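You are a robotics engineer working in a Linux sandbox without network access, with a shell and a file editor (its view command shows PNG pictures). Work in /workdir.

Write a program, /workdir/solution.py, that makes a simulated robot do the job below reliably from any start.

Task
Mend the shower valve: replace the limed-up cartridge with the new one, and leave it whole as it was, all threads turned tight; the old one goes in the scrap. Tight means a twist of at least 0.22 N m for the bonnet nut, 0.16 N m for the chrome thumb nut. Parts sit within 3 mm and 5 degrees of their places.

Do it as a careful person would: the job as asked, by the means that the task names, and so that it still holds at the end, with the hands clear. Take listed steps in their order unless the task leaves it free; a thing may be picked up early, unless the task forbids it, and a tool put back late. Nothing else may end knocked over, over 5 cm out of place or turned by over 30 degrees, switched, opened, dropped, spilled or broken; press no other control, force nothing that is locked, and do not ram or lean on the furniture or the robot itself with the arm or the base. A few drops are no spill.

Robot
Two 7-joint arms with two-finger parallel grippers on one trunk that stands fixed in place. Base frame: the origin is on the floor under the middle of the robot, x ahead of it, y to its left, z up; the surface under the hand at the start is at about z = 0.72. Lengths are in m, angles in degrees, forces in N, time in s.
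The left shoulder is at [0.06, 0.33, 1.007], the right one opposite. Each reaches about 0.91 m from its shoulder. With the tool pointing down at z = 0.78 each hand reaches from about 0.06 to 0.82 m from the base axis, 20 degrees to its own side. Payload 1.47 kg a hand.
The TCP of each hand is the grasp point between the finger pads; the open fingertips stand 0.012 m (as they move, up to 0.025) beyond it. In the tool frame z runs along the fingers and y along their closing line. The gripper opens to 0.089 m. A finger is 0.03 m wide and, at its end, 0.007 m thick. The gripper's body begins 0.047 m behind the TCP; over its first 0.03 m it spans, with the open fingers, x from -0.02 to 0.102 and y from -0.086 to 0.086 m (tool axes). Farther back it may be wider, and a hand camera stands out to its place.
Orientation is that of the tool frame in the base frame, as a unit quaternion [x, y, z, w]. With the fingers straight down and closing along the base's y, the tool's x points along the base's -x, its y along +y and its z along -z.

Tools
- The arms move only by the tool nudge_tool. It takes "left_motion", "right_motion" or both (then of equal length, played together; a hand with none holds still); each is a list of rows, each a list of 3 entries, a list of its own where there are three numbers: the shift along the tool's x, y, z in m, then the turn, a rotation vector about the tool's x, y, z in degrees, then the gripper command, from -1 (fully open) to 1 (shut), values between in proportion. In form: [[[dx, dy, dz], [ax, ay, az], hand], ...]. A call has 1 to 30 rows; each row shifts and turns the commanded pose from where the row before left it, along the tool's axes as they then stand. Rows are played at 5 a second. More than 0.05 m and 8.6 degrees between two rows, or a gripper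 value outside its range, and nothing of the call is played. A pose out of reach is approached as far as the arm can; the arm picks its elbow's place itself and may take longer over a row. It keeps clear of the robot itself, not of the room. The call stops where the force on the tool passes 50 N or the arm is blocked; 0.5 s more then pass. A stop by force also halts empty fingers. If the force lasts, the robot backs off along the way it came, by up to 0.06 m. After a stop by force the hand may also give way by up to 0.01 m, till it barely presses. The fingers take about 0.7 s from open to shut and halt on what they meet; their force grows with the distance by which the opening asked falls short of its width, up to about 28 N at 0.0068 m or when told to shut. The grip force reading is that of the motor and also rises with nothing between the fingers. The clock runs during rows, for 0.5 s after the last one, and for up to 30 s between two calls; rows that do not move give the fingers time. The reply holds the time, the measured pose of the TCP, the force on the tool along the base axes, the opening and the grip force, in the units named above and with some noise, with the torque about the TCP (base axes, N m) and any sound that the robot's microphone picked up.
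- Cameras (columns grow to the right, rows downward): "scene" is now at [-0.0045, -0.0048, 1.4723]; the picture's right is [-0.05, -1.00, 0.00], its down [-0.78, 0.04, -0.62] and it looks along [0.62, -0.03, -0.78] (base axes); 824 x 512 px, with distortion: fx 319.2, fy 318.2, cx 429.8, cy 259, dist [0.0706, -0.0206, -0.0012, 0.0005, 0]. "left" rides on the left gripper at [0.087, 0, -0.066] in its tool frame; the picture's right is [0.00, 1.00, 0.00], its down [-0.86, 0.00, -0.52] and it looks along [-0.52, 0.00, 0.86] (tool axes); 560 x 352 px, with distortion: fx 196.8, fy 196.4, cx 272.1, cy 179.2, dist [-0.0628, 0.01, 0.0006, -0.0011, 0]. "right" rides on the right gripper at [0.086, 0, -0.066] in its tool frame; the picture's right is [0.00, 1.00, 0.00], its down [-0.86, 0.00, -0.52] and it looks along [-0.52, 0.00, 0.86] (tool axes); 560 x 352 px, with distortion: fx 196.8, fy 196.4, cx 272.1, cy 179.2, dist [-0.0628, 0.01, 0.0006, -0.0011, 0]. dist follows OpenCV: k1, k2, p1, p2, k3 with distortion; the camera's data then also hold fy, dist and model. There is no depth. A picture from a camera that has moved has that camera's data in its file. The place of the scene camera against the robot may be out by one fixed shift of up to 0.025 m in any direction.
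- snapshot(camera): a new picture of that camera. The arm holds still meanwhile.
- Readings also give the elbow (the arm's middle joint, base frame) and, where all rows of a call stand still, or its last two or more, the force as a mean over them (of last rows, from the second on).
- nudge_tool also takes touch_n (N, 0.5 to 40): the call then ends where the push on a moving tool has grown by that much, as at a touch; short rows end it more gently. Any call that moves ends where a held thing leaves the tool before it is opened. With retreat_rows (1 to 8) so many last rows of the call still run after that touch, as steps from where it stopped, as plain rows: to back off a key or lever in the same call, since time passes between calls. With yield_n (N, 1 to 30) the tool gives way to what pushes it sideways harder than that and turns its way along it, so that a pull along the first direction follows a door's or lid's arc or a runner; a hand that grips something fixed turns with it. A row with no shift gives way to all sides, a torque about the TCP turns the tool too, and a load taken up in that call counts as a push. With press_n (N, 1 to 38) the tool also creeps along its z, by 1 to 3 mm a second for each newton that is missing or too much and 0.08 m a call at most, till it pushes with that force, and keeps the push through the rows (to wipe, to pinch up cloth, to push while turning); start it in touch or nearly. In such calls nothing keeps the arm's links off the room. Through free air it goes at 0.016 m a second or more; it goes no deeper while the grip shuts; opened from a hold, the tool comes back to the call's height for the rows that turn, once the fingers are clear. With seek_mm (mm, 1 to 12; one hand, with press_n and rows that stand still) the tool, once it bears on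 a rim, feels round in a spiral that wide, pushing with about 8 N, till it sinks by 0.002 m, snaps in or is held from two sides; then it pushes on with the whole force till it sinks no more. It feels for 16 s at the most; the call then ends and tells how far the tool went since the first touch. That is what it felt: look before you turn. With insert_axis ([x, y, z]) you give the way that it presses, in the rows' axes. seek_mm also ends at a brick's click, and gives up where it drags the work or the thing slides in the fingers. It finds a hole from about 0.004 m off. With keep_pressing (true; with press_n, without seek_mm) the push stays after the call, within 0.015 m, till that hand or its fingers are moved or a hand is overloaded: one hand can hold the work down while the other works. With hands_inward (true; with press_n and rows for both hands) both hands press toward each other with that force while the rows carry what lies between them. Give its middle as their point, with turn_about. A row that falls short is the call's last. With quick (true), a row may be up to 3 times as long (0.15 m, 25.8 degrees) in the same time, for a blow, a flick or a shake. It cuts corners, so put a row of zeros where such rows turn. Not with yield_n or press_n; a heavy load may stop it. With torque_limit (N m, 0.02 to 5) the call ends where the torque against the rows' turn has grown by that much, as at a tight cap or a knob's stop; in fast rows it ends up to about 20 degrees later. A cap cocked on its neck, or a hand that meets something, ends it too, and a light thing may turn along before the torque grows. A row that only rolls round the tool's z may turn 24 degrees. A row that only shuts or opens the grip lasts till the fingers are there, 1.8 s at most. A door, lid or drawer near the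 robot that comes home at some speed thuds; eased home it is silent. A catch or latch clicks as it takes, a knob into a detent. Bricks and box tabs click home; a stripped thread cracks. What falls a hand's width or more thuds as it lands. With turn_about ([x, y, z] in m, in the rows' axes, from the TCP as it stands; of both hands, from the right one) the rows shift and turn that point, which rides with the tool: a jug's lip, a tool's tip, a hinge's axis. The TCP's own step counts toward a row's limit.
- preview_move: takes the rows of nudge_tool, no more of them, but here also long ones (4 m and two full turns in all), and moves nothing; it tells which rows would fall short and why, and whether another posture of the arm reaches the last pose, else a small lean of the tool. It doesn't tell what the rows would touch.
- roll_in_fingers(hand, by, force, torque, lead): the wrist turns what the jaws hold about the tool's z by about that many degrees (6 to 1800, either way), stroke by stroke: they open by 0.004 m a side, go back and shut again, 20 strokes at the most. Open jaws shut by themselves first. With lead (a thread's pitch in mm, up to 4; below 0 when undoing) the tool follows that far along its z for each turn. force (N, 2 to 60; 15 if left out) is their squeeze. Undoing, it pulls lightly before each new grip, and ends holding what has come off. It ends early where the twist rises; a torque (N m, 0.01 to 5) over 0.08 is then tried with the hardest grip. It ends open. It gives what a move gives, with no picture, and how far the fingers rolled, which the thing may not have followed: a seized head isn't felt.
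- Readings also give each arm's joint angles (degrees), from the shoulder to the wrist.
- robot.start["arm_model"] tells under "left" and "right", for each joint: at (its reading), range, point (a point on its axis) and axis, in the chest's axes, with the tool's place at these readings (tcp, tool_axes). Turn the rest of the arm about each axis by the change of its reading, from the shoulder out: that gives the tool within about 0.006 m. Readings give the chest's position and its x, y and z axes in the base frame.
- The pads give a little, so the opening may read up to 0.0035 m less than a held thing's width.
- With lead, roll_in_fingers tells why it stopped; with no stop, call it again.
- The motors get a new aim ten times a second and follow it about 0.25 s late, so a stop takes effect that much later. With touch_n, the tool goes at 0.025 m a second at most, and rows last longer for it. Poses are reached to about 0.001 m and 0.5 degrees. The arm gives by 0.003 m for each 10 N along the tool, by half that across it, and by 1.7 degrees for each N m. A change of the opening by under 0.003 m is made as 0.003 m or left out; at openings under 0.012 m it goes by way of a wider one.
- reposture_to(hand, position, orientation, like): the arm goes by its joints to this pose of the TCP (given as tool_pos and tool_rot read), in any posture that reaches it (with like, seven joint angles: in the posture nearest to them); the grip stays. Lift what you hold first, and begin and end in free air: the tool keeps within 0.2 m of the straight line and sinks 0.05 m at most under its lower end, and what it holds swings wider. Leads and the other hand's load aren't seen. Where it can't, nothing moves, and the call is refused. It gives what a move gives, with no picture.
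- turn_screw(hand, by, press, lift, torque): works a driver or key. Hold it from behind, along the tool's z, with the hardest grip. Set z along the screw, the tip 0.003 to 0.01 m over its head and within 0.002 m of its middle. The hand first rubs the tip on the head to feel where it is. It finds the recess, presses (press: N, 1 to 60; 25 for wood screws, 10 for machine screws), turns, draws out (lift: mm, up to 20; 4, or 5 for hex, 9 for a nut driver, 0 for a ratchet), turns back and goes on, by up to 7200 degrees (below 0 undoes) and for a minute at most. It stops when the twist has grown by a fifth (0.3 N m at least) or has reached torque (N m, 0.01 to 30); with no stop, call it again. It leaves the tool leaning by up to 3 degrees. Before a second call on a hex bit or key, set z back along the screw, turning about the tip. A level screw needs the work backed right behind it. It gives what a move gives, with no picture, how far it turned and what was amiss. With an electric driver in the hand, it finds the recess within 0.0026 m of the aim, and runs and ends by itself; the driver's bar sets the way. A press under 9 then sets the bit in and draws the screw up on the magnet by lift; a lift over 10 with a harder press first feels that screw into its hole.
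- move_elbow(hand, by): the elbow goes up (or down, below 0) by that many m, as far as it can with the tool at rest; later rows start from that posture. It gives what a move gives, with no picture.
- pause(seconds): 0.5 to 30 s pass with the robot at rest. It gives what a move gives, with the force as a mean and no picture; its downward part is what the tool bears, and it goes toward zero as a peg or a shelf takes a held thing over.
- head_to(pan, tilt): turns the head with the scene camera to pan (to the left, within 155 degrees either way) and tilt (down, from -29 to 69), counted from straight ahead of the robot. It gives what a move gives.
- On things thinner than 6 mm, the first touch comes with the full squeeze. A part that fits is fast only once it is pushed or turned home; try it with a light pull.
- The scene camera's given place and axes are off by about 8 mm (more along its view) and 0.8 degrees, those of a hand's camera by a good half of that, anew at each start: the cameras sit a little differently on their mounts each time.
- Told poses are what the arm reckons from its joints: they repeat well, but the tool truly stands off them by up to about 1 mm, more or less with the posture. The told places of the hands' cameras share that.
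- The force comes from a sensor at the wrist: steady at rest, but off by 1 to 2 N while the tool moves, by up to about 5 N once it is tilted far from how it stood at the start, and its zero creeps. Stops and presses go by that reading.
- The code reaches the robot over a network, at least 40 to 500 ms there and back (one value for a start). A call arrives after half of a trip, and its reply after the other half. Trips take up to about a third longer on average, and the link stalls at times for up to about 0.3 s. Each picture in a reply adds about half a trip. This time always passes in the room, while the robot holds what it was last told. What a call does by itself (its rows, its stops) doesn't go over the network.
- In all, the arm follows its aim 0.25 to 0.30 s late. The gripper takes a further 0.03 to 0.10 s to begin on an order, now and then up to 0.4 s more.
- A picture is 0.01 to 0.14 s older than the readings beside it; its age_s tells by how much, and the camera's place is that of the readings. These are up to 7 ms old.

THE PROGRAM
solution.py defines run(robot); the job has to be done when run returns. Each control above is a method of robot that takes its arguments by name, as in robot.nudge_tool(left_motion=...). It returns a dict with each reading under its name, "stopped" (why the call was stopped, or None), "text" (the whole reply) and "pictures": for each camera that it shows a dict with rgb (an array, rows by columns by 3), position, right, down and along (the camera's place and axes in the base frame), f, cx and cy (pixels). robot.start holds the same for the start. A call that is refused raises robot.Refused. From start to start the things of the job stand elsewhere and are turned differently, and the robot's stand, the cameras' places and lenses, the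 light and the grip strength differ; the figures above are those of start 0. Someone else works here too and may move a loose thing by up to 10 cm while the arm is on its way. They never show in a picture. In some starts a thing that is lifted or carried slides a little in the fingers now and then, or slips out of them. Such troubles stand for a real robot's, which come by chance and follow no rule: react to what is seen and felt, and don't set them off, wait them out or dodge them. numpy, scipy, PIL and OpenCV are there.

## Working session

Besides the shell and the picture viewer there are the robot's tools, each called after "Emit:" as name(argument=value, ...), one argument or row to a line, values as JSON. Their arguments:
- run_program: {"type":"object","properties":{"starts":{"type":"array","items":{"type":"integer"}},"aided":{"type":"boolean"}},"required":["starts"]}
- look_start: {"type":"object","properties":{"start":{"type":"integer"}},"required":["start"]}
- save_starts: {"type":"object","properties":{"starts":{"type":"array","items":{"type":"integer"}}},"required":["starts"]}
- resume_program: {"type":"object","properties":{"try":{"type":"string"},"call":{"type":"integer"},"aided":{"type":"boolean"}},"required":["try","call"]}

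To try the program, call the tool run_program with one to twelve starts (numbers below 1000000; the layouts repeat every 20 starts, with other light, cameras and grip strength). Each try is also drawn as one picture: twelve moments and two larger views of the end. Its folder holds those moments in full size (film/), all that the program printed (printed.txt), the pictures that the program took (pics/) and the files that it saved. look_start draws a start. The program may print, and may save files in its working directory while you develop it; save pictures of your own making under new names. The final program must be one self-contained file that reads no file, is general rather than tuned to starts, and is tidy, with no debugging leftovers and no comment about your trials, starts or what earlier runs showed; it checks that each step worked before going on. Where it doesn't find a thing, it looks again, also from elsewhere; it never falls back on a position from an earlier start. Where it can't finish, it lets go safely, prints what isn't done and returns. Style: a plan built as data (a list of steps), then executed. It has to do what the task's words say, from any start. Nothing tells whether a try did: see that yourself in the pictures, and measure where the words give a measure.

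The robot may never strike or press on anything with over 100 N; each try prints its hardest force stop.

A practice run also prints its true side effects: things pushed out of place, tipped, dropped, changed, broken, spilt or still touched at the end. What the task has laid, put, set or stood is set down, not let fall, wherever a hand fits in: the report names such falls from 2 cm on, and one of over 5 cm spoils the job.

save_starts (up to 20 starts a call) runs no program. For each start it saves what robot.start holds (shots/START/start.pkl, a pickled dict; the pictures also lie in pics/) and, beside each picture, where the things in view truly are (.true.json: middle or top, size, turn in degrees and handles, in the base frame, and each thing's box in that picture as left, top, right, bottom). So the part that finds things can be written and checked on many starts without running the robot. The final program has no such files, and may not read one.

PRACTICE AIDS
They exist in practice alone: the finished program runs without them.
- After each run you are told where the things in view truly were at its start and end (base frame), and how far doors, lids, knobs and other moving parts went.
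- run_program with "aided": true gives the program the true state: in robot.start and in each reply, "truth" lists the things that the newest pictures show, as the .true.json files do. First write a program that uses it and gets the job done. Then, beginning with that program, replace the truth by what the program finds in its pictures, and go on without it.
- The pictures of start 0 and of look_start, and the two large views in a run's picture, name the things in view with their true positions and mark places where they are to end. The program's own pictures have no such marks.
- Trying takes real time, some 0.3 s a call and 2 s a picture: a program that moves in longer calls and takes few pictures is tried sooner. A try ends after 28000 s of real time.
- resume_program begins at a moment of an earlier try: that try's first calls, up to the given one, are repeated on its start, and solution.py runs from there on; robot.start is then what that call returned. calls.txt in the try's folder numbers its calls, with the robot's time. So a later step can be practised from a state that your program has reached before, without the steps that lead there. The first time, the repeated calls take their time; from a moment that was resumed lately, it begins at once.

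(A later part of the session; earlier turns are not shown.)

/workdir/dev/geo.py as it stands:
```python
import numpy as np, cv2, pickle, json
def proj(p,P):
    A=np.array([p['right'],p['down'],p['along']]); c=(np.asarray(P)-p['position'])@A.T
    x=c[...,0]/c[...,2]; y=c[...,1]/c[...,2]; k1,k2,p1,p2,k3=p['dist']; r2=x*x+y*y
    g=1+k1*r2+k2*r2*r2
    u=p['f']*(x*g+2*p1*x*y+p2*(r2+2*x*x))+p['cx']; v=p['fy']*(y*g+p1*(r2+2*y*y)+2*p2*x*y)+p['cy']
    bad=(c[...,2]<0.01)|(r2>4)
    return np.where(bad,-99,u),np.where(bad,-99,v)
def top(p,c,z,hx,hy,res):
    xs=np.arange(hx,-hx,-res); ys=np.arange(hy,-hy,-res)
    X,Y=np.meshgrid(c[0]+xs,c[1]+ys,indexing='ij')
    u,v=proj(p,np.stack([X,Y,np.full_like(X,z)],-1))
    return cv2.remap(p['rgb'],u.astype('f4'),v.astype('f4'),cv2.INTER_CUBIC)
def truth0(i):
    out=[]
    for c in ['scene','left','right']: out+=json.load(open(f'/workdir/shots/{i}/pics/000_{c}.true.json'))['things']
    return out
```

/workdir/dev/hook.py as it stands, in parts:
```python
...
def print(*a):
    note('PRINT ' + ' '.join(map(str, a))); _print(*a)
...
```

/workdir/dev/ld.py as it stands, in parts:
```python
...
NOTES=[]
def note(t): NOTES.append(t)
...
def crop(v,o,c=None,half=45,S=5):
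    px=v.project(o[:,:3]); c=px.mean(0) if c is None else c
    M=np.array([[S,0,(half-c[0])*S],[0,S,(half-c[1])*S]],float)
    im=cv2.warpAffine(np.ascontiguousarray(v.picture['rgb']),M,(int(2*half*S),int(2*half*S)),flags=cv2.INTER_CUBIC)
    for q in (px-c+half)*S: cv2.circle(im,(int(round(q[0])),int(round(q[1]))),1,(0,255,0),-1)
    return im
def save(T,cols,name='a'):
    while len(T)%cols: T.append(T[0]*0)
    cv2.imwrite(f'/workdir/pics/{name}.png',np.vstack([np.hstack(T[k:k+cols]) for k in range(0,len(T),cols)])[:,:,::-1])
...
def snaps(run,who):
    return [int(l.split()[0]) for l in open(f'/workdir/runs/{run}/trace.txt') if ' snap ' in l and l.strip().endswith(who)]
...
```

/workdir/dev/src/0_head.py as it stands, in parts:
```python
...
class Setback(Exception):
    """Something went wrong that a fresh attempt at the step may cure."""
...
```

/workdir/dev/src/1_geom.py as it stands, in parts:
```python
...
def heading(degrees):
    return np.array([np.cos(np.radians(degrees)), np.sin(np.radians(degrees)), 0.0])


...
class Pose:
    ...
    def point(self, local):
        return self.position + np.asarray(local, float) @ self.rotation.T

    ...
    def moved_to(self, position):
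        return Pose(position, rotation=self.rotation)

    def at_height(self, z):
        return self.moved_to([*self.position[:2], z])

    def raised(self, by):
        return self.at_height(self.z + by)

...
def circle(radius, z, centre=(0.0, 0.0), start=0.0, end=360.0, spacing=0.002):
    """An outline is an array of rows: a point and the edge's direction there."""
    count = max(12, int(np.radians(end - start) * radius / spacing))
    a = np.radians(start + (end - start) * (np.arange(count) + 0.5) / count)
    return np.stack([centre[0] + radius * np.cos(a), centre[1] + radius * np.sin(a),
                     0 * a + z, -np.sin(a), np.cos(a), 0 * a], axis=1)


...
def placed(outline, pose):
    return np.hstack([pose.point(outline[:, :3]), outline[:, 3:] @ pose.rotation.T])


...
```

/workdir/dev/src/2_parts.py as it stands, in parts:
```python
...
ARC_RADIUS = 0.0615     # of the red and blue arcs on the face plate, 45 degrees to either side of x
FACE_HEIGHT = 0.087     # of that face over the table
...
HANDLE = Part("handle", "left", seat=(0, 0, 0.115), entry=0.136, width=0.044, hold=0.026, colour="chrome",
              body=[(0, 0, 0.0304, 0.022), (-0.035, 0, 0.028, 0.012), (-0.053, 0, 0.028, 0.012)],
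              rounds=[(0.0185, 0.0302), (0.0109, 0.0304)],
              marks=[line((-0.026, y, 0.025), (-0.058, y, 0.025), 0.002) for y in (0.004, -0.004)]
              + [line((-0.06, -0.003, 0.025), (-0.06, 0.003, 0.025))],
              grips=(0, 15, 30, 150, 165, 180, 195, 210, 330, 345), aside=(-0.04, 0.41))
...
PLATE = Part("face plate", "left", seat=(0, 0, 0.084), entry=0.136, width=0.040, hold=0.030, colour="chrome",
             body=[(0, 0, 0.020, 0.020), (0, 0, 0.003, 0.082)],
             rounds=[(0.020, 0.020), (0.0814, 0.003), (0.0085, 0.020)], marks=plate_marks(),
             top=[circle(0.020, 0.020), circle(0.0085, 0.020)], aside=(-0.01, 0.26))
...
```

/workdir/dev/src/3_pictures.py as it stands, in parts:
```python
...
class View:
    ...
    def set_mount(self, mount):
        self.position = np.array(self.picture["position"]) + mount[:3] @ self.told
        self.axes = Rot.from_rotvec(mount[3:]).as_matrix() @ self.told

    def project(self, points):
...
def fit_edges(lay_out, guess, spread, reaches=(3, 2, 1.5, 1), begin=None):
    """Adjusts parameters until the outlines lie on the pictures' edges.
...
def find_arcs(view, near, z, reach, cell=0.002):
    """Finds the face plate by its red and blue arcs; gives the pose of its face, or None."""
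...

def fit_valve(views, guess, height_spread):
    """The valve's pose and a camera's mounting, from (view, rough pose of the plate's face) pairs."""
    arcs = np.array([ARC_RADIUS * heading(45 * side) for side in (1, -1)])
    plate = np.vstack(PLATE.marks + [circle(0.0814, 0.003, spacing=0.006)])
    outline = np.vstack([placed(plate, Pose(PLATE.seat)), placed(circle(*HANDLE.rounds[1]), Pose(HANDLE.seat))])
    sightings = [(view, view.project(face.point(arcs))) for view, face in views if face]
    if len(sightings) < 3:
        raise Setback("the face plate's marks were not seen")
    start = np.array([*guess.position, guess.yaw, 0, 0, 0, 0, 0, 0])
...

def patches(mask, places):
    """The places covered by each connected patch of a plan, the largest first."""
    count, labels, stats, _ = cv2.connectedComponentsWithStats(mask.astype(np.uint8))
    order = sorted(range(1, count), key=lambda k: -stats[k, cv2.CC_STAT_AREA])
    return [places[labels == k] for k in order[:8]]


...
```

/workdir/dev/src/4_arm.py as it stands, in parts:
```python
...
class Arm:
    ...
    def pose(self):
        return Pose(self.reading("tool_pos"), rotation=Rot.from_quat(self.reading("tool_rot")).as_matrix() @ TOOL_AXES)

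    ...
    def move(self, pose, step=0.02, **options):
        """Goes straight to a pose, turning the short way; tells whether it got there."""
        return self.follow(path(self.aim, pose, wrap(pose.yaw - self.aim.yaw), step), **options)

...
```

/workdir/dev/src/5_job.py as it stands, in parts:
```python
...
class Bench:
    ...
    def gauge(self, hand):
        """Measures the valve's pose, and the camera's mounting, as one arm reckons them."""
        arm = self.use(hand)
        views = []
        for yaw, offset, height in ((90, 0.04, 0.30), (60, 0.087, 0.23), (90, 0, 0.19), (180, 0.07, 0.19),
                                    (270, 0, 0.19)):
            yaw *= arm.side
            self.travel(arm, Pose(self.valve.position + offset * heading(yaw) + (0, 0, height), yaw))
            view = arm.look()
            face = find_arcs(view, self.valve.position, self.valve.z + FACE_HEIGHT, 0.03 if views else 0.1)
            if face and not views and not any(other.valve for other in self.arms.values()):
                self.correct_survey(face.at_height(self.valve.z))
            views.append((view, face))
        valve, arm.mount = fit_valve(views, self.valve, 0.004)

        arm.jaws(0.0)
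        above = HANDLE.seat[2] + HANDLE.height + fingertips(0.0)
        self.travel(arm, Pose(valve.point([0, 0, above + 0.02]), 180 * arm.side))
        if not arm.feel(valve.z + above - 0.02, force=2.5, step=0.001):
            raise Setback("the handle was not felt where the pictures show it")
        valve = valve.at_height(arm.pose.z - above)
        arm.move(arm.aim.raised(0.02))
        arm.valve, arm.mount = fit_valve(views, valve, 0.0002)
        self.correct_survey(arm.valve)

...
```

Emit:
run_program(
  starts=[32,33,34,35,36,37,38,39,43,44,47,51],
  aided=true,
)

```text
start 32: the program ran to its end; ended at 1569 s after 369 calls; force stops 0; side effects: none; picture: runs/019_start32/film.png
truly, at the start (base frame, m): new cartridge middle [0.54, -0.183, 0.77], turned 29.0 degrees; face plate middle [0.475, 0.0, 0.814], turned -90.0 degrees; shower handle middle [0.455, 0.0, 0.85], turned -90.0 degrees; chrome thumb nut middle [0.475, 0.06, 0.814], turned -90.0 degrees; chrome thumb nut middle [0.475, -0.06, 0.814], turned -90.0 degrees; scrap top [0.635, 0.36, 0.724], turned -90.0 degrees; scrap tray middle [0.635, 0.36, 0.735], turned -90.0 degrees
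truly, at the end (base frame, m): face plate middle [0.476, 0.0, 0.814], turned -90.0 degrees; shower handle middle [0.456, 0.0, 0.85], turned -90.0 degrees; chrome thumb nut middle [0.475, 0.06, 0.814], turned -12.0 degrees; chrome thumb nut middle [0.475, -0.06, 0.814], turned 48.0 degrees; limed-up cartridge middle [0.637, 0.356, 0.774], turned 60.0 degrees; scrap top [0.635, 0.36, 0.724], turned -90.0 degrees; scrap tray middle [0.635, 0.36, 0.735], turned -90.0 degrees
The valve is mended.

start 33: the program ran to its end; ended at 1327 s after 297 calls; force stops 0; side effects: none; picture: runs/019_start33/film.png
truly, at the start (base frame, m): new cartridge middle [0.505, -0.249, 0.77], turned 100.0 degrees; face plate middle [0.425, 0.0, 0.814], turned -90.0 degrees; shower handle middle [0.405, 0.0, 0.85], turned -90.0 degrees; chrome thumb nut middle [0.425, 0.06, 0.814], turned -90.0 degrees; chrome thumb nut middle [0.425, -0.06, 0.814], turned -90.0 degrees; scrap top [0.585, 0.36, 0.724], turned -90.0 degrees; shower valve leaflet middle [0.706, -0.044, 0.853], turned -71.0 degrees; scrap tray middle [0.585, 0.36, 0.735], turned -90.0 degrees
truly, at the end (base frame, m): new cartridge middle [0.423, 0.0, 0.806], turned -90.0 degrees; face plate middle [0.425, 0.0, 0.814], turned -90.0 degrees; stop ring middle [0.464, 0.42, 0.725], turned 0.0 degrees; shower handle middle [0.369, 0.391, 0.735], turned -64.0 degrees; chrome thumb nut middle [0.402, 0.456, 0.733], turned -27.0 degrees; chrome thumb nut middle [0.425, -0.06, 0.814], turned -1.0 degrees; limed-up cartridge middle [0.586, 0.355, 0.774], turned 60.0 degrees; scrap top [0.585, 0.36, 0.724], turned -90.0 degrees; scrap tray middle [0.585, 0.36, 0.735], turned -90.0 degrees
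screw on the left thumb nut: the left thumb nut slipped out of the fingers
Stopped: the left thumb nut was not found upright after it slipped. Not done: screw on the left thumb nut; fit the stop ring; fit the handle; take the hands clear.

start 34: the program ran to its end; ended at 1532 s after 374 calls; force stops 0; side effects: none; picture: runs/019_start34/film.png
truly, at the start (base frame, m): new cartridge middle [0.491, -0.179, 0.77], turned 11.0 degrees; face plate middle [0.575, 0.0, 0.814], turned -90.0 degrees; stop ring middle [0.575, 0.0, 0.83], turned -90.0 degrees; shower handle middle [0.555, 0.0, 0.85], turned -90.0 degrees; chrome thumb nut middle [0.575, 0.06, 0.814], turned -90.0 degrees; chrome thumb nut middle [0.575, -0.06, 0.814], turned -90.0 degrees; scrap top [0.735, 0.36, 0.724], turned -90.0 degrees
truly, at the end (base frame, m): face plate middle [0.575, 0.0, 0.814], turned -90.0 degrees; shower handle middle [0.555, -0.001, 0.85], turned -91.0 degrees; chrome thumb nut middle [0.575, 0.06, 0.814], turned -14.0 degrees; chrome thumb nut middle [0.575, -0.06, 0.814], turned 45.0 degrees; limed-up cartridge middle [0.736, 0.355, 0.774], turned 60.0 degrees; scrap top [0.735, 0.36, 0.724], turned -90.0 degrees
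measure it with the left hand: the face plate's edges were not clear
The valve is mended.

start 35: the program ran to its end; ended at 1502 s after 365 calls; force stops 0; side effects: none; picture: runs/019_start35/film.png
truly, at the start (base frame, m): new cartridge middle [0.496, -0.22, 0.77], turned -170.0 degrees; face plate middle [0.475, 0.05, 0.814], turned -90.0 degrees; shower handle middle [0.455, 0.05, 0.85], turned -90.0 degrees; chrome thumb nut middle [0.475, 0.11, 0.814], turned -90.0 degrees; chrome thumb nut middle [0.475, -0.01, 0.814], turned -90.0 degrees; scrap top [0.635, 0.41, 0.724], turned -90.0 degrees
truly, at the end (base frame, m): face plate middle [0.476, 0.05, 0.814], turned -90.0 degrees; shower handle middle [0.456, 0.049, 0.85], turned -91.0 degrees; chrome thumb nut middle [0.475, 0.11, 0.814], turned -7.0 degrees; chrome thumb nut middle [0.475, -0.01, 0.814], turned -127.0 degrees; limed-up cartridge middle [0.636, 0.407, 0.774], turned 60.0 degrees; scrap top [0.635, 0.41, 0.724], turned -90.0 degrees; scrap tray middle [0.635, 0.41, 0.735], turned -90.0 degrees
The valve is mended.

start 36: the program ran to its end; ended at 1614 s after 419 calls; force stops 0; side effects: none; picture: runs/019_start36/film.png
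truly, at the start (base frame, m): new cartridge middle [0.602, -0.245, 0.77], turned -75.0 degrees; face plate middle [0.475, 0.0, 0.814], turned -90.0 degrees; shower handle middle [0.455, 0.0, 0.85], turned -90.0 degrees; chrome thumb nut middle [0.475, 0.06, 0.814], turned -90.0 degrees; chrome thumb nut middle [0.475, -0.06, 0.814], turned -90.0 degrees; scrap top [0.635, 0.36, 0.724], turned -90.0 degrees; scrap tray middle [0.635, 0.36, 0.735], turned -90.0 degrees
truly, at the end (base frame, m): face plate middle [0.475, 0.001, 0.814], turned -90.0 degrees; shower handle middle [0.455, -0.001, 0.85], turned -89.0 degrees; chrome thumb nut middle [0.475, 0.06, 0.814], turned -14.0 degrees; chrome thumb nut middle [0.475, -0.06, 0.814], turned -75.0 degrees; limed-up cartridge middle [0.636, 0.355, 0.774], turned 60.0 degrees; scrap top [0.635, 0.36, 0.724], turned -90.0 degrees; scrap tray middle [0.635, 0.36, 0.735], turned -90.0 degrees
take off the face plate: the face plate did not come free
undo the bonnet nut: the bonnet nut did not come free
screw on the left thumb nut: the fingers did not close on the left thumb nut
The valve is mended.

start 37: the program ran to its end; ended at 1645 s after 366 calls; force stops 0; side effects: none; picture: runs/019_start37/film.png
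truly, at the start (base frame, m): new cartridge middle [0.629, -0.412, 0.77], turned -142.0 degrees; face plate middle [0.525, 0.0, 0.814], turned -90.0 degrees; shower handle middle [0.505, 0.0, 0.85], turned -90.0 degrees; chrome thumb nut middle [0.525, 0.06, 0.814], turned -90.0 degrees; chrome thumb nut middle [0.525, -0.06, 0.814], turned -90.0 degrees; scrap top [0.685, 0.36, 0.724], turned -90.0 degrees
truly, at the end (base frame, m): face plate middle [0.525, 0.001, 0.814], turned -90.0 degrees; shower handle middle [0.505, 0.0, 0.85], turned -90.0 degrees; chrome thumb nut middle [0.525, 0.06, 0.814], turned -2.0 degrees; chrome thumb nut middle [0.525, -0.06, 0.814], turned -76.0 degrees; limed-up cartridge middle [0.685, 0.357, 0.774], turned 60.0 degrees; scrap top [0.685, 0.36, 0.724], turned -90.0 degrees
The valve is mended.

start 38: the program ran to its end; ended at 1513 s after 368 calls; force stops 0; side effects: none; picture: runs/019_start38/film.png
truly, at the start (base frame, m): new cartridge middle [0.583, -0.334, 0.77], turned -138.0 degrees; face plate middle [0.475, -0.05, 0.814], turned -90.0 degrees; shower handle middle [0.455, -0.05, 0.85], turned -90.0 degrees; chrome thumb nut middle [0.475, 0.01, 0.814], turned -90.0 degrees; chrome thumb nut middle [0.475, -0.11, 0.814], turned -90.0 degrees; scrap top [0.635, 0.31, 0.724], turned -90.0 degrees
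truly, at the end (base frame, m): face plate middle [0.475, -0.051, 0.814], turned -90.0 degrees; shower handle middle [0.455, -0.05, 0.85], turned -90.0 degrees; chrome thumb nut middle [0.475, 0.01, 0.814], turned -4.0 degrees; chrome thumb nut middle [0.475, -0.11, 0.814], turned -67.0 degrees; limed-up cartridge middle [0.636, 0.307, 0.774], turned 60.0 degrees; scrap top [0.635, 0.31, 0.724], turned -90.0 degrees
The valve is mended.

start 39: the program ran to its end; ended at 1576 s after 371 calls; force stops 0; side effects: none; picture: runs/019_start39/film.png
truly, at the start (base frame, m): new cartridge middle [0.54, -0.177, 0.77], turned -157.0 degrees; face plate middle [0.425, 0.05, 0.814], turned -90.0 degrees; shower handle middle [0.405, 0.05, 0.85], turned -90.0 degrees; chrome thumb nut middle [0.425, 0.11, 0.814], turned -90.0 degrees; chrome thumb nut middle [0.425, -0.01, 0.814], turned -90.0 degrees; scrap top [0.585, 0.41, 0.724], turned -90.0 degrees; scrap tray middle [0.585, 0.41, 0.735], turned -90.0 degrees
truly, at the end (base frame, m): face plate middle [0.426, 0.05, 0.814], turned -90.0 degrees; shower handle middle [0.405, 0.049, 0.85], turned -89.0 degrees; chrome thumb nut middle [0.425, 0.11, 0.814], turned 8.0 degrees; chrome thumb nut middle [0.425, -0.01, 0.814], turned -128.0 degrees; limed-up cartridge middle [0.585, 0.408, 0.774], turned 60.0 degrees; scrap top [0.585, 0.41, 0.724], turned -90.0 degrees; scrap tray middle [0.585, 0.41, 0.735], turned -90.0 degrees
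The valve is mended.

start 43: the program ran to its end; ended at 1584 s after 367 calls; force stops 0; side effects: none; picture: runs/019_start43/film.png
truly, at the start (base frame, m): new cartridge middle [0.738, -0.179, 0.77], turned -118.0 degrees; face plate middle [0.575, -0.05, 0.814], turned -90.0 degrees; stop ring middle [0.575, -0.05, 0.83], turned -90.0 degrees; shower handle middle [0.555, -0.05, 0.85], turned -90.0 degrees; chrome thumb nut middle [0.575, 0.01, 0.814], turned -90.0 degrees; chrome thumb nut middle [0.575, -0.11, 0.814], turned -90.0 degrees; scrap top [0.735, 0.31, 0.724], turned -90.0 degrees
truly, at the end (base frame, m): face plate middle [0.575, -0.05, 0.814], turned -90.0 degrees; shower handle middle [0.555, -0.051, 0.85], turned -90.0 degrees; chrome thumb nut middle [0.575, 0.01, 0.814], turned -8.0 degrees; chrome thumb nut middle [0.575, -0.11, 0.814], turned -65.0 degrees; limed-up cartridge middle [0.734, 0.307, 0.774], turned 60.0 degrees; scrap top [0.735, 0.31, 0.724], turned -90.0 degrees
The valve is mended.

start 44: the program ran to its end; ended at 1549 s after 368 calls; force stops 0; side effects: none; picture: runs/019_start44/film.png
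truly, at the start (base frame, m): new cartridge middle [0.465, -0.406, 0.77], turned 159.0 degrees; face plate middle [0.375, 0.0, 0.814], turned -90.0 degrees; shower handle middle [0.355, 0.0, 0.85], turned -90.0 degrees; chrome thumb nut middle [0.375, 0.06, 0.814], turned -90.0 degrees; chrome thumb nut middle [0.375, -0.06, 0.814], turned -90.0 degrees; scrap top [0.535, 0.36, 0.724], turned -90.0 degrees; scrap tray middle [0.535, 0.36, 0.735], turned -90.0 degrees; shower valve leaflet middle [0.743, -0.035, 0.853], turned -91.0 degrees
truly, at the end (base frame, m): face plate middle [0.375, 0.0, 0.814], turned -90.0 degrees; shower handle middle [0.355, -0.001, 0.85], turned -89.0 degrees; chrome thumb nut middle [0.375, 0.06, 0.814], turned 7.0 degrees; chrome thumb nut middle [0.375, -0.06, 0.814], turned -72.0 degrees; limed-up cartridge middle [0.537, 0.355, 0.774], turned 60.0 degrees; scrap top [0.535, 0.36, 0.724], turned -90.0 degrees; scrap tray middle [0.535, 0.36, 0.735], turned -90.0 degrees
The valve is mended.

start 47: the program ran to its end; ended at 1653 s after 409 calls; force stops 0; side effects: none; picture: runs/019_start47/film.png
truly, at the start (base frame, m): new cartridge middle [0.717, -0.307, 0.77], turned 133.0 degrees; face plate middle [0.525, -0.1, 0.814], turned -90.0 degrees; shower handle middle [0.505, -0.1, 0.85], turned -90.0 degrees; chrome thumb nut middle [0.525, -0.04, 0.814], turned -90.0 degrees; chrome thumb nut middle [0.525, -0.16, 0.814], turned -90.0 degrees; scrap top [0.685, 0.26, 0.724], turned -90.0 degrees
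truly, at the end (base frame, m): face plate middle [0.525, -0.1, 0.814], turned -90.0 degrees; shower handle middle [0.506, -0.101, 0.85], turned -90.0 degrees; chrome thumb nut middle [0.525, -0.04, 0.814], turned -12.0 degrees; chrome thumb nut middle [0.525, -0.16, 0.814], turned -114.0 degrees; limed-up cartridge middle [0.687, 0.255, 0.774], turned 60.0 degrees; scrap top [0.685, 0.26, 0.724], turned -90.0 degrees
measure it with the left hand: the face plate's edges were not clear
take off the face plate: the face plate did not come free
screw on the bonnet nut: the bonnet nut slipped out of the fingers
The valve is mended.

start 51: the program ran to its end; ended at 1511 s after 367 calls; force stops 0; side effects: none; picture: runs/019_start51/film.png
truly, at the start (base frame, m): new cartridge middle [0.462, -0.355, 0.77], turned 125.0 degrees; face plate middle [0.475, 0.0, 0.814], turned -90.0 degrees; shower handle middle [0.455, 0.0, 0.85], turned -90.0 degrees; chrome thumb nut middle [0.475, 0.06, 0.814], turned -90.0 degrees; chrome thumb nut middle [0.475, -0.06, 0.814], turned -90.0 degrees; scrap top [0.635, 0.36, 0.724], turned -90.0 degrees; scrap tray middle [0.635, 0.36, 0.735], turned -90.0 degrees; shower valve leaflet middle [0.719, -0.103, 0.853], turned -104.0 degrees
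truly, at the end (base frame, m): face plate middle [0.476, 0.0, 0.814], turned -90.0 degrees; shower handle middle [0.455, 0.0, 0.85], turned -90.0 degrees; chrome thumb nut middle [0.475, 0.06, 0.814], turned -13.0 degrees; chrome thumb nut middle [0.475, -0.06, 0.814], turned 61.0 degrees; limed-up cartridge middle [0.638, 0.357, 0.774], turned 60.0 degrees; scrap top [0.635, 0.36, 0.724], turned -90.0 degrees; scrap tray middle [0.635, 0.36, 0.735], turned -90.0 degrees
The valve is mended.
```

```bash
cd /workdir/runs && c(){ sed 's/; the commanded pose.*//; s/_run_code>//' | cut -c1-215; }; grep -B4 -A12 "PRINT screw on the left" 019_start33/trace.txt | c; echo ......; grep -B4 -A9 "PRINT screw on the bonnet" 019_start47/trace.txt | c; echo .....; grep -B5 -A8 "PRINT take off the face" 019_start36/trace.txt | c;  echo .....; grep -B5 -A4 "PRINT undo the bonnet" 019_start36/trace.txt | c; echo ....; grep -B5 -A3 "PRINT take off the face" 019_start47/trace.txt | c; grep -h "valve seen" 019_start*/trace.txt | awk '{printf "%s ",$4}'
```

```text
284 t1293 l fit>grip>settle p 0.3843 0.5002 0.7471 e 0.0 0.0 135.0 F 0.6 -0.5 -0.5 Tz -0.01 g 0.0395 0 j7 -19 
285 t1294 l fit>grip>jaws p 0.3843 0.5001 0.7471 e 0.0 0.0 135.0 F 0.6 -0.6 -0.6 Tz -0.02 g 0.0249 28 j7 -19 
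286 t1297 l fit>insert>travel p 0.3944 0.3894 0.8071 e -0.3 -0.3 152.1 F 0.4 0.1 -0.5 Tz -0.01 g 0.0000 23 j7 17 stopped in row 9 (left hand): the held thing left the tool
        T chrome thumb nut 0.402 0.456 0.733 y-27 t90
      * PRINT screw on the left thumb nut: the left thumb nut slipped out of the fingers
287 t1298 l back_off>jaws p 0.3946 0.3891 0.8073 e -0.3 -0.2 152.0 F 0.4 -0.1 -0.3 Tz -0.01 g 0.0140 0 j7 17 
288 t1300 l back_off>feel p 0.3946 0.3891 0.8471 e -0.3 -0.2 152.0 F 0.3 -0.3 -0.6 Tz -0.01 g 0.0140 0 j7 17 
289 t1303 l recover>travel p 0.3715 0.4300 0.9100 e -0.1 0.1 119.9 F 0.2 -0.2 -0.7 Tz -0.01 g 0.0140 0 j7 -20 
290 snap left _run_module_as_main>recover
      * recover [(None, 0.25), (None, 0.25), (None, 0.25), (None, 0.25), (None, 0.25)]
291 t1308 l recover>travel p 0.3541 0.3659 0.9100 e 0.1 -0.3 -150.1 F 0.2 0.0 -0.4 Tz -0.02 g 0.0140 0 j7 74 
292 snap left _run_module_as_main>recover
      * recover [(None, 0.25), (None, 0.25), (None, 0.25), (None, 0.25), (None, 0.25)]
293 t1313 l recover>travel p 0.3943 0.4362 0.9100 e 0.0 0.0 90.1 F 0.1 0.0 -0.8 Tz -0.02 g 0.0140 0 j7 -50 
294 snap left _run_module_as_main>recover
      * recover [(None, 0.25), (None, 0.25), (None, 0.25), (None, 0.25), (None, 0.25)]
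295 t1320 l recover>travel p 0.3946 0.3417 0.9095 e -0.0 0.2 -90.2 F 0.3 0.1 -0.2 Tz -0.02 g 0.0140 0 j7 134 
......
203 t925 l fit>grip>settle p 0.5613 0.4198 0.7580 e 0.6 -0.3 138.2 F -0.3 -0.2 0.2 Tz 0.00 g 0.0688 0 j7 -72 
204 t926 l fit>grip>settle p 0.5632 0.4201 0.7590 e 0.3 0.2 138.2 F -0.2 -0.1 0.3 Tz -0.01 g 0.0688 0 j7 -72 
205 t928 l fit>grip>jaws p 0.5635 0.4202 0.7591 e -0.2 -0.1 138.1 F -0.2 0.1 0.4 Tz 0.00 g 0.0549 28 j7 -72 
206 t929 l fit>insert>travel p 0.5596 0.3847 0.8043 e -0.0 0.1 142.1 F -0.3 0.1 0.1 Tz -0.01 g 0.0000 15 j7 -61 stopped in row 5 (left hand): the held thing left the tool
      * PRINT screw on the bonnet nut: the bonnet nut slipped out of the fingers
207 t930 l back_off>jaws p 0.5597 0.3845 0.8044 e -0.0 0.1 141.9 F 0.0 -0.3 0.4 Tz 0.00 g 0.0140 0 j7 -61 
208 t933 l back_off>feel p 0.5593 0.3842 0.8442 e -0.0 0.1 141.9 F -0.1 0.3 0.0 Tz -0.01 g 0.0140 0 j7 -58 
209 t935 l recover>travel p 0.5357 0.4260 0.9104 e 0.0 0.2 120.2 F -0.3 -0.2 0.5 Tz 0.00 g 0.0140 0 j7 -77 
210 snap left _run_module_as_main>recover
      * recover [(array([0.563, 0.421, 0.721]), 0.93), (array([0.564, 0.413, 0.741]), 0.39), (None, 0.25), (None, 0.25)]
211 t939 l locate>look_for>travel p 0.5104 0.4733 0.8105 e 0.1 0.0 135.0 F -0.1 0.2 0.2 Tz -0.01 g 0.0140 0 j7 -78 
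        T bonnet nut 0.614 0.424 0.735 y-60 t0
212 snap left _l>locate>look_for
        T bonnet nut 0.642 0.426 0.735 y-60 t0
.....
107 t581 l lift_off>grip>settle p 0.4787 0.0009 0.8366 e -0.2 0.5 90.2 F 0.5 -1.2 -0.6 Tz 0.00 g 0.0559 0 j7 -62 
108 t582 l lift_off>grip>settle p 0.4766 -0.0004 0.8355 e -0.2 -0.1 90.1 F 0.4 -1.0 -0.6 Tz 0.01 g 0.0559 0 j7 -62 
109 t583 l lift_off>grip>settle p 0.4755 -0.0005 0.8345 e -0.2 0.0 90.2 F 0.6 -1.0 -0.9 Tz 0.01 g 0.0559 0 j7 -62 
110 t585 l lift_off>grip>jaws p 0.4755 -0.0005 0.8346 e -0.2 0.0 90.2 F 0.8 -1.1 -0.9 Tz 0.02 g 0.0404 28 j7 -62 
111 t586 l take_off>lift_off>feel p 0.4756 -0.0006 0.8565 e -0.2 0.0 90.2 F 0.3 -0.8 -0.6 Tz -0.01 g 0.0100 24 j7 -60 stopped in row 5 (left hand): the held thing left the tool
      * PRINT take off the face plate: the face plate did not come free
112 t588 l back_off>feel p 0.4745 0.0002 0.8566 e -0.2 0.0 90.2 F 0.2 -0.9 -1.0 Tz 0.00 g 0.0100 28 j7 -60 stopped in row 4 (left hand): touch
113 t589 l lift_off>grip>jaws p 0.4750 -0.0002 0.8570 e -0.2 0.0 90.2 F 0.4 -1.0 -0.4 Tz -0.01 g 0.0559 0 j7 -60 
114 t591 l lift_off>grip>travel p 0.4764 -0.0010 0.8710 e -0.2 0.0 90.2 F 0.5 -0.6 -0.8 Tz 0.01 g 0.0559 0 j7 -59 
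115 t594 l lift_off>grip>feel p 0.4760 -0.0009 0.8351 e -0.2 0.0 90.2 F 0.6 -0.9 -0.7 Tz 0.01 g 0.0559 0 j7 -61 
116 t594 l lift_off>grip>settle p 0.4761 -0.0010 0.8344 e -0.2 0.0 90.2 F 0.4 -0.6 -0.5 Tz 0.00 g 0.0559 0 j7 -61 
117 t595 l lift_off>grip>settle p 0.4750 -0.0010 0.8343 e -0.2 0.0 90.2 F 0.4 -0.7 -0.7 Tz 0.01 g 0.0559 0 j7 -61 
118 t597 l lift_off>grip>jaws p 0.4750 -0.0010 0.8343 e -0.2 0.0 90.2 F 0.4 -0.7 -0.6 Tz 0.00 g 0.0404 28 j7 -61 
119 t600 l take_off>lift_off>feel p 0.4746 -0.0008 0.8969 e -0.2 0.1 90.2 F 0.4 -1.0 -3.4 Tz -0.01 g 0.0404 28 j7 -58 
.....
131 t698 l lift_off>unscrew>jaws p 0.4743 0.0001 0.8178 e -0.1 -0.6 -29.4 F 0.5 -1.3 -0.8 Tz 0.01 g 0.0636 0 j7 175 
132 t699 l lift_off>unscrew>settle p 0.4755 -0.0001 0.8166 e 0.1 0.1 -29.4 F 0.4 -1.2 -0.7 Tz 0.01 g 0.0636 0 j7 175 
133 t731 l lift_off>unscrew>roll p 0.4746 -0.0002 0.8233 e 0.1 0.4 -29.5 F 0.4 -1.2 -1.9 Tz 0.01 g 0.0532 28 j7 176 fingers rolled: -360.0 | strokes: 3 | stopped: it has come off its thread and is still held
134 t732 l lift_off>unscrew>jaws p 0.4747 -0.0002 0.8233 e 0.1 0.4 -29.5 F 0.3 -1.3 -2.2 Tz 0.01 g 0.0532 28 j7 176 
135 t734 l take_off>lift_off>feel p 0.4749 -0.0008 0.8539 e 0.1 0.3 -29.7 F 0.3 -1.5 -1.0 Tz 0.01 g 0.0137 25 j7 175 stopped in row 7 (left hand): the held thing left the tool
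      * PRINT undo the bonnet nut: the bonnet nut did not come free
136 t736 l back_off>feel p 0.4750 -0.0007 0.8942 e -0.1 0.2 -29.7 F 0.4 -1.4 -3.4 Tz 0.02 g 0.0137 28 j7 176 
137 t738 l lift_off>grip>jaws p 0.4754 -0.0008 0.8946 e -0.0 0.1 -29.5 F 0.4 -1.3 -0.8 Tz 0.01 g 0.0691 0 j7 176 
138 t744 l lift_off>grip>travel p 0.4747 -0.0009 0.9304 e -0.1 -0.1 120.3 F 0.0 -1.4 -0.5 Tz 0.01 g 0.0691 0 j7 -25 
139 t747 l lift_off>grip>travel p 0.4747 -0.0002 0.8472 e -0.2 0.0 90.0 F 0.3 -1.4 -0.6 Tz 0.01 g 0.0691 0 j7 -58 
....
121 t628 l lift_off>grip>settle p 0.5259 -0.0996 0.8353 e -0.2 0.0 90.5 F -0.1 -0.5 0.6 Tz 0.00 g 0.0560 0 j7 -53 
122 t629 l lift_off>grip>settle p 0.5259 -0.1006 0.8356 e -0.2 0.0 90.5 F 0.2 -0.3 0.4 Tz 0.00 g 0.0560 0 j7 -53 
123 t630 l lift_off>grip>settle p 0.5258 -0.1006 0.8342 e -0.2 0.0 90.5 F -0.1 -0.3 0.3 Tz 0.00 g 0.0560 0 j7 -53 
124 t632 l lift_off>grip>jaws p 0.5254 -0.1000 0.8341 e -0.2 0.0 90.1 F -0.5 0.0 0.5 Tz 0.03 g 0.0404 28 j7 -54 
125 t634 l take_off>lift_off>feel p 0.5253 -0.0999 0.8700 e -0.2 0.0 90.1 F -0.7 -0.3 0.1 Tz 0.00 g 0.0108 3 j7 -53 stopped in row 8 (left hand): the held thing left the tool
      * PRINT take off the face plate: the face plate did not come free
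126 t636 l back_off>feel p 0.5246 -0.0997 0.8703 e -0.2 0.0 90.1 F -0.5 -0.1 0.3 Tz 0.01 g 0.0100 28 j7 -53 stopped in row 4 (left hand): touch
127 t637 l lift_off>grip>jaws p 0.5250 -0.1003 0.8701 e -0.2 0.0 90.0 F -0.2 -0.1 0.0 Tz 0.00 g 0.0560 0 j7 -53 
128 t640 l lift_off>grip>travel p 0.5264 -0.1005 0.8720 e -0.2 0.0 90.0 F -0.1 -0.3 0.1 Tz -0.01 g 0.0560 0 j7 -52 
0.83 0.83 0.80 0.80 0.80 0.79 0.80 0.80 0.81 0.81 0.79 0.39 0.76 0.76 0.81 0.81 0.80 0.80 0.76 0.76 0.82 0.82 0.83 0.83 0.78 0.78 0.83 0.83 0.80 0.80 0.78 0.78 0.77 0.77 0.83 0.83 0.80 0.80 0.81 0.81 0.81 0.81 0.79 0.79 0.73 0.28 0.70 0.70 0.82 0.82 0.80 0.80 
```

```bash
cd /workdir/runs && c(){ sed 's/; the commanded pose.*//; s/_run_code>//' | cut -c1-160; }; for s in 34 47; do grep -A26 "== measure it with the left" 019_start$s/trace.txt | grep -v snap | tail -13 | c; grep "gauge>feel" 019_start$s/trace.txt | c; tail -3 019_start$s/trace.txt; done; for s in 32 33 35 36 37 38 39 43 44 51; do tail -3 019_start$s/trace.txt | head -2 | cut -c14-60 | tr '\n' ' '; echo; done
```

```text
28 t61 l gauge>travel p 0.5752 -0.0002 0.9087 e 0.4 0.2 -89.8 F -0.3 -0.2 0.5 Tz 0.01 g 0.0889 0 j7 117 
      * valve seen 0.79
30 t63 l gauge>jaws p 0.5751 -0.0001 0.9087 e 0.4 0.2 -90.0 F -0.1 -0.2 0.6 Tz 0.00 g 0.0000 23 j7 117 
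31 t66 l gauge>travel p 0.5747 0.0003 0.9092 e -0.2 0.2 179.8 F 0.2 -0.2 0.1 Tz 0.00 g 0.0000 23 j7 32 
32 t71 l gauge>feel p 0.5749 -0.0003 0.8900 e -0.2 0.2 179.9 F -0.1 -0.3 1.1 Tz 0.01 g 0.0000 23 j7 32 stopped in row 21 (left hand): touch
33 t72 l _run_module_as_main>gauge p 0.5749 0.0005 0.9087 e -0.3 0.2 179.9 F -0.2 0.0 0.1 Tz 0.00 g 0.0000 23 j7 32 
      * valve seen 0.39
      * PRINT measure it with the left hand: the face plate's edges were not clear
34 t73 l back_off>jaws p 0.5745 0.0000 0.9098 e -0.2 0.2 179.9 F 0.1 0.0 0.3 Tz 0.00 g 0.0140 0 j7 32 
35 t75 l back_off>feel p 0.5753 -0.0002 0.9504 e -0.2 0.2 179.9 F -0.1 -0.1 0.3 Tz 0.00 g 0.0140 0 j7 32 
36 t79 l gauge>travel p 0.5759 0.0396 1.0203 e 0.0 0.2 90.2 F 0.2 -0.3 0.2 Tz 0.00 g 0.0140 0 j7 -58 
38 t82 l gauge>travel p 0.6187 0.0750 0.9505 e 0.1 0.1 60.2 F -0.1 -0.4 0.8 Tz 0.00 g 0.0140 0 j7 -91 
40 t84 l gauge>travel p 0.5755 -0.0005 0.9103 e 0.1 0.1 90.1 F 0.1 0.0 0.8 Tz 0.00 g 0.0140 0 j7 -54 
17 t37 r gauge>feel p 0.5750 -0.0007 0.8898 e 0.2 0.1 -179.9 F 0.2 -0.1 0.5 Tz 0.00 g 0.0000 19 j7 19 stopped in row 24 (right hand): touch
32 t71 l gauge>feel p 0.5749 -0.0003 0.8900 e -0.2 0.2 179.9 F -0.1 -0.3 1.1 Tz 0.01 g 0.0000 23 j7 32 stopped in row 21 (left hand): touch
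48 t102 l gauge>feel p 0.5759 -0.0004 0.8898 e -0.1 -0.2 -179.7 F 0.2 -0.4 0.2 Tz 0.01 g 0.0000 22 j7 33 stopped in row 23 (left hand): touch
      * valve left [ 5.750e-01 -6.000e-04  7.204e-01] -0.10 mount [-0.0037  0.0055  0.0056  0.0056 -0.0001  0.0068]
      * valve right [ 5.752e-01 -7.000e-04  7.204e-01] 0.04 mount [-0.0005  0.0021  0.0017 -0.0002  0.0032  0.0022]
      * cpu 11
28 t64 l gauge>travel p 0.5246 -0.0991 0.9098 e -0.2 -0.1 -89.8 F 0.1 -0.1 -0.2 Tz 0.00 g 0.0888 0 j7 129 
      * valve seen 0.73
30 t67 l gauge>jaws p 0.5245 -0.0991 0.9099 e -0.2 -0.2 -90.0 F 0.0 -0.1 -0.2 Tz -0.01 g 0.0000 19 j7 129 
31 t70 l gauge>travel p 0.5247 -0.1005 0.9142 e -0.2 0.1 180.0 F -0.3 -0.4 -0.2 Tz -0.01 g 0.0000 19 j7 44 
32 t76 l gauge>feel p 0.5250 -0.1003 0.8902 e -0.2 0.1 -179.9 F -0.6 -0.2 1.5 Tz -0.01 g 0.0000 19 j7 45 stopped in row 27 (left hand): touch
33 t78 l _run_module_as_main>gauge p 0.5255 -0.1001 0.9109 e -0.1 0.2 -179.9 F 0.1 -0.2 0.2 Tz -0.01 g 0.0000 19 j7 44 
      * valve seen 0.28
      * PRINT measure it with the left hand: the face plate's edges were not clear
34 t79 l back_off>jaws p 0.5254 -0.1002 0.9104 e -0.2 0.1 -179.9 F 0.1 -0.2 0.1 Tz 0.00 g 0.0140 0 j7 44 
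35 t81 l back_off>feel p 0.5254 -0.1001 0.9501 e -0.1 0.2 -179.9 F -0.2 -0.2 -0.2 Tz -0.01 g 0.0140 0 j7 44 
36 t86 l gauge>travel p 0.5251 -0.0587 1.0193 e 0.2 0.3 89.8 F 0.1 -0.4 -0.2 Tz 0.00 g 0.0140 0 j7 -46 
38 t89 l gauge>travel p 0.5688 -0.0236 0.9495 e 0.2 0.1 59.9 F 0.3 -0.2 0.3 Tz 0.00 g 0.0140 0 j7 -79 
40 t91 l gauge>travel p 0.5250 -0.0991 0.9101 e 0.2 0.2 89.8 F -0.3 -0.1 0.3 Tz -0.01 g 0.0140 0 j7 -42 
17 t40 r gauge>feel p 0.5255 -0.0993 0.8896 e -0.1 -0.1 -180.0 F -0.3 0.1 0.6 Tz -0.01 g 0.0000 23 j7 20 stopped in row 21 (right hand): touch
32 t76 l gauge>feel p 0.5250 -0.1003 0.8902 e -0.2 0.1 -179.9 F -0.6 -0.2 1.5 Tz -0.01 g 0.0000 19 j7 45 stopped in row 27 (left hand): touch
48 t111 l gauge>feel p 0.5252 -0.1008 0.8901 e 0.0 -0.2 179.9 F -0.4 -0.2 0.3 Tz -0.01 g 0.0000 22 j7 45 stopped in row 27 (left hand): touch
      * valve left [ 0.5255 -0.1005  0.7207] 0.08 mount [ 0.0059 -0.0009  0.0097  0.0076 -0.0075 -0.0079]
      * valve right [ 0.525  -0.0997  0.7202] 0.08 mount [ 0.0007 -0.0016 -0.0013  0.0008 -0.0027 -0.0115]
      * cpu 12
 left [4.746e-01 3.000e-04 7.200e-01] -0.07 mou  right [4.746e-01 1.000e-04 7.204e-01] 0.15 mou 
 left [ 0.4253 -0.      0.7203] 0.07 mount [-0.  right [ 4.254e-01 -1.000e-04  7.203e-01] -0.10 
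 left [0.4759 0.0499 0.7207] 0.09 mount [-0.006  right [0.4747 0.0497 0.7199] 0.18 mount [-0.00 
 left [ 4.751e-01 -4.000e-04  7.205e-01] -0.04   right [ 4.754e-01 -7.000e-04  7.203e-01] -0.01 
 left [ 5.250e-01 -4.000e-04  7.202e-01] -0.07   right [ 5.249e-01 -2.000e-04  7.205e-01] 0.05  
 left [ 0.4748 -0.0501  0.7205] 0.03 mount [-0.  right [ 0.4746 -0.0503  0.7202] -0.02 mount [- 
 left [0.4249 0.0496 0.7207] 0.18 mount [ 0.000  right [0.4237 0.0501 0.7194] -0.01 mount [ 0.0 
 left [ 0.5747 -0.0513  0.7205] 0.04 mount [-0.  right [ 0.5752 -0.0509  0.7207] -0.07 mount [- 
 left [ 3.750e-01 -2.000e-04  7.203e-01] -0.08   right [ 3.746e-01 -1.000e-04  7.203e-01] 0.17  
 left [ 4.752e-01 -3.000e-04  7.209e-01] -0.00   right [ 4.752e-01 -4.000e-04  7.203e-01] 0.02  
```

```bash
cd /workdir/dev && python3 - <<'E'
def sub(path, old, new):
    s=open(path).read(); assert s.count(old)==1,(path,old,s.count(old)); open(path,'w').write(s.replace(old,new))
P='src/3_pictures.py'
s=open(P).read(); a=s.index("def fit_valve"); b=s.index("def patches")
s=s[:a]+'''def fit_valve(views, guess, table=None):
    """The valve's pose and a camera's mounting, from (view, rough pose of the plate's face) pairs.

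    The pictures alone tell the table's height only roughly; give it once it has been felt."""
    arcs = np.array([ARC_RADIUS * heading(45 * side) for side in (1, -1)])
    plate = np.vstack(PLATE.marks + [circle(0.0814, 0.003, spacing=0.006)])
    outline = np.vstack([placed(plate, Pose(PLATE.seat)), placed(circle(*HANDLE.rounds[1]), Pose(HANDLE.seat))])
    sightings = [(view, view.project(face.point(arcs))) for view, face in views if face]
    if len(sightings) < 3:
        raise Setback("the face plate's marks were not seen")
    start = np.array([*guess.position, guess.yaw, 0, 0, 0, 0, 0, 0])
    spread = np.array([0.03, 0.03, 0.004, 3.0, 0.004, 0.004, 0.006, 0.007, 0.007, 0.007])

    def valve_at(p):
        for view, _ in views:
            view.set_mount(p[4:])
        return Pose(p[:3], p[3])

    def misses(x):
        points = valve_at(start + spread * x).point(arcs + (0, 0, FACE_HEIGHT))
        return np.concatenate([x] + [(view.project(points) - pixels).ravel() / 2 for view, pixels in sightings])

    def lay_out(p):
        edges = placed(outline, valve_at(p))
        return [(view, edges) for view, _ in views]

    rough = start + spread * least_squares(misses, np.zeros(10), loss="soft_l1").x
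    fit, seen = max((fit_edges(lay_out, start, spread, reaches, rough) for reaches in
                     ((8, 6, 4, 4, 3, 2, 1.5, 1), (4, 4, 3, 3, 2, 1.5, 1))), key=lambda result: result[1])
    if table:
        start[2], spread[2] = table, 0.0002
        fit, seen = fit_edges(lay_out, start, spread, (2, 2, 1.5, 1), fit)
    note(f"valve seen {seen:.2f}")
    if seen < 0.6:
        raise Setback("the face plate's edges were not clear")
    return valve_at(fit), fit[4:]


'''+s[b:]
open(P,'w').write(s)
J='src/5_job.py'
sub(J,"valve, arm.mount = fit_valve(views, self.valve, 0.004)","valve, _ = fit_valve(views, self.valve)")
sub(J,'''        valve = valve.at_height(arm.pose.z - above)
        arm.move(arm.aim.raised(0.02))
        arm.valve, arm.mount = fit_valve(views, valve, 0.0002)
''','''        table = arm.pose.z - above
        arm.move(arm.aim.raised(0.02))
        arm.valve, arm.mount = fit_valve(views, self.valve, table)
''')
E
cat > t_g2.py <<'E'
from ld import *
for run in sys.argv[1:]:
  S=snaps(run,'gauge'); out=[]
  for k in range(0,len(S),5):
    V=[P(run,n) for n in S[k:k+5]]
    for v in V: v.set_mount(np.zeros(6))
    t=[t for v in V for t in v.d['truth'] or [] if t['name']=='face plate'][0]; c=Pose([*t['centre'][:2],0.72])
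    views=[(v,find_arcs(v,c.position,0.72+FACE_HEIGHT,0.03)) for v in V]
    NOTES.clear()
    try:
        a,_=fit_valve(views,c.moved_to(c.position+[0.004,-0.003,0])); b,m=fit_valve(views,c.moved_to(c.position+[0.004,-0.003,0]),0.7203)
        out.append('z%.1f %.1f,%.1f %s'%((a.z-0.72)*1e3,*(b.position-c.position)[:2]*1e3,'/'.join(n[-3:] for n in NOTES)))
    except Setback as e: out.append('FAIL '+'/'.join(NOTES))
  print(run[4:],' | '.join(out))
E
python3 t_g2.py $(cd ../runs; ls -d 019_* 015_*)
```

```text
start20 z-0.1 -0.1,-0.2 .81/.81 | z0.8 -0.2,-0.2 .80/.80
start21 z-2.3 0.3,0.2 .80/.80 | z1.1 -0.6,-1.0 .80/.80
start22 z-0.1 0.5,-0.3 .81/.81 | z-1.7 0.4,-0.2 .78/.78
start23 z-0.4 0.0,-0.1 .82/.82 | z-1.0 0.7,0.4 .80/.80
start24 z-0.5 -0.3,0.2 .81/.81 | z0.5 -0.8,-0.4 .78/.78 | z0.6 -0.7,-0.4 .75/.75
start25 z0.3 0.3,-0.4 .83/.83 | z2.8 0.7,-0.1 .80/.80
start26 z-0.8 0.1,-0.7 .78/.79 | z-0.8 0.1,0.3 .83/.83 | z-0.3 0.1,0.3 .81/.81
start27 z1.3 -0.2,-0.4 .85/.85 | z1.0 -0.1,-0.3 .80/.80 | z-1.3 -1.2,-1.3 .83/.83
start28 z2.6 0.4,0.7 .83/.83 | z-0.4 0.2,0.1 .82/.82
start29 z-0.5 0.1,0.1 .81/.81 | z-2.2 0.4,-0.3 .82/.82
start30 z0.4 -0.7,-0.5 .80/.80 | z-3.3 0.1,-1.0 .81/.81
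start31 z-5.8 -0.2,-0.5 .82/.82 | z-2.7 -0.5,-0.6 .81/.81
start32 z-2.1 -0.4,0.1 .83/.83 | z-1.5 -0.4,0.3 .80/.80
start33 z-0.7 0.4,-0.1 .80/.79 | z2.4 0.3,-0.0 .80/.80
start34 z-0.1 0.2,-0.7 .81/.81 | z-0.4 -0.1,-0.8 .79/.79 | z-0.1 -0.0,-0.6 .76/.76
start35 z-1.0 -0.3,-0.3 .81/.81 | z-1.5 0.9,-0.1 .80/.80
start36 z0.6 0.4,-0.7 .76/.76 | z-1.6 0.1,-0.4 .82/.82
start37 z-1.5 -0.1,-0.2 .83/.83 | z0.4 -0.0,-0.4 .78/.78
start38 z-1.6 -0.4,-0.3 .83/.83 | z-0.7 -0.2,-0.1 .80/.80
start39 z-1.5 -1.3,0.1 .78/.78 | z1.5 -0.1,-0.4 .77/.77
start43 z0.7 0.2,-0.9 .83/.83 | z2.0 -0.3,-1.3 .80/.80
start44 z0.1 -0.4,-0.1 .81/.81 | z0.1 -0.0,-0.2 .81/.81
start47 z0.3 -0.0,0.3 .79/.79 | FAIL valve seen 0.73/valve seen 0.30 | FAIL valve seen 0.70/valve seen 0.28
start51 z2.5 0.2,-0.4 .82/.82 | z-1.3 0.2,-0.3 .80/.80
```

```bash
cd /workdir/dev && cat > t_g3.py <<'E'
from ld import *
run='019_start47'; S=snaps(run,'gauge')
V=[P(run,n) for n in S[5:10]]
for v in V: v.set_mount(np.zeros(6))
c=Pose([0.525,-0.1,0.72])
views=[(v,find_arcs(v,c.position,0.72+FACE_HEIGHT,0.03)) for v in V]
_fe=fit_edges
def fit_edges(*a):
    r=_fe(*a); print('begin',a[4].round(4),'\n  ->',r[0].round(4),round(r[1],2)); return r
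np.set_printoptions(suppress=True,linewidth=150)
import ld; ld.fit_edges=fit_edges
try: a,m=fit_valve(views,c,0.7203)
except Setback: pass
print(V[0].picture['f'],V[0].picture['dist'])
a,m=fit_valve(views,c)
plate = np.vstack(PLATE.marks + [circle(0.0814, 0.003, spacing=0.006)])
outline = np.vstack([placed(plate, Pose(PLATE.seat)), placed(circle(*HANDLE.rounds[1]), Pose(HANDLE.seat))])
save([crop(v,placed(outline,a),half=130,S=1.8) for v in V],3)
E
python3 t_g3.py
```

```text
begin [ 0.5296 -0.1015  0.7202 -0.408   0.0071  0.0025  0.0041  0.0011 -0.0006  0.0007] 
  -> [ 0.5254 -0.1005  0.7232  0.0644  0.0059  0.0003  0.0078  0.0079 -0.0062 -0.0072] 0.73
begin [ 0.5296 -0.1015  0.7202 -0.408   0.0071  0.0025  0.0041  0.0011 -0.0006  0.0007] 
  -> [ 0.5254 -0.1005  0.7232  0.0651  0.0059  0.0003  0.0078  0.0079 -0.0062 -0.0072] 0.73
begin [ 0.5254 -0.1005  0.7232  0.0644  0.0059  0.0003  0.0078  0.0079 -0.0062 -0.0072] 
  -> [ 0.5254 -0.1005  0.7203  0.0679  0.0059 -0.0011  0.0102  0.0079 -0.0063 -0.0072] 0.73
196.8 [-0.0628  0.01    0.0006 -0.0011  0.    ]
begin [ 0.5297 -0.1016  0.7209 -0.2905  0.0145  0.0028  0.014   0.003  -0.0013 -0.0004] 
  -> [ 0.5294 -0.1026  0.7224 -0.2514  0.0114  0.0017  0.0087  0.0089  0.0024 -0.0093] 0.28
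begin [ 0.5297 -0.1016  0.7209 -0.2905  0.0145  0.0028  0.014   0.003  -0.0013 -0.0004] 
  -> [ 0.5297 -0.102   0.7226  0.1232  0.0118  0.0013  0.0089  0.0098  0.0019 -0.006 ] 0.28Traceback (most recent call last):
  File "/workdir/dev/t_g3.py", line 15, in <module>
    a,m=fit_valve(views,c)
        ~~~~~~~~~^^^^^^^^^
  File "/workdir/dev/src/3_pictures.py", line 174, in fit_valve
    raise Setback("the face plate's edges were not clear")
ld.Setback: the face plate's edges were not clear
```

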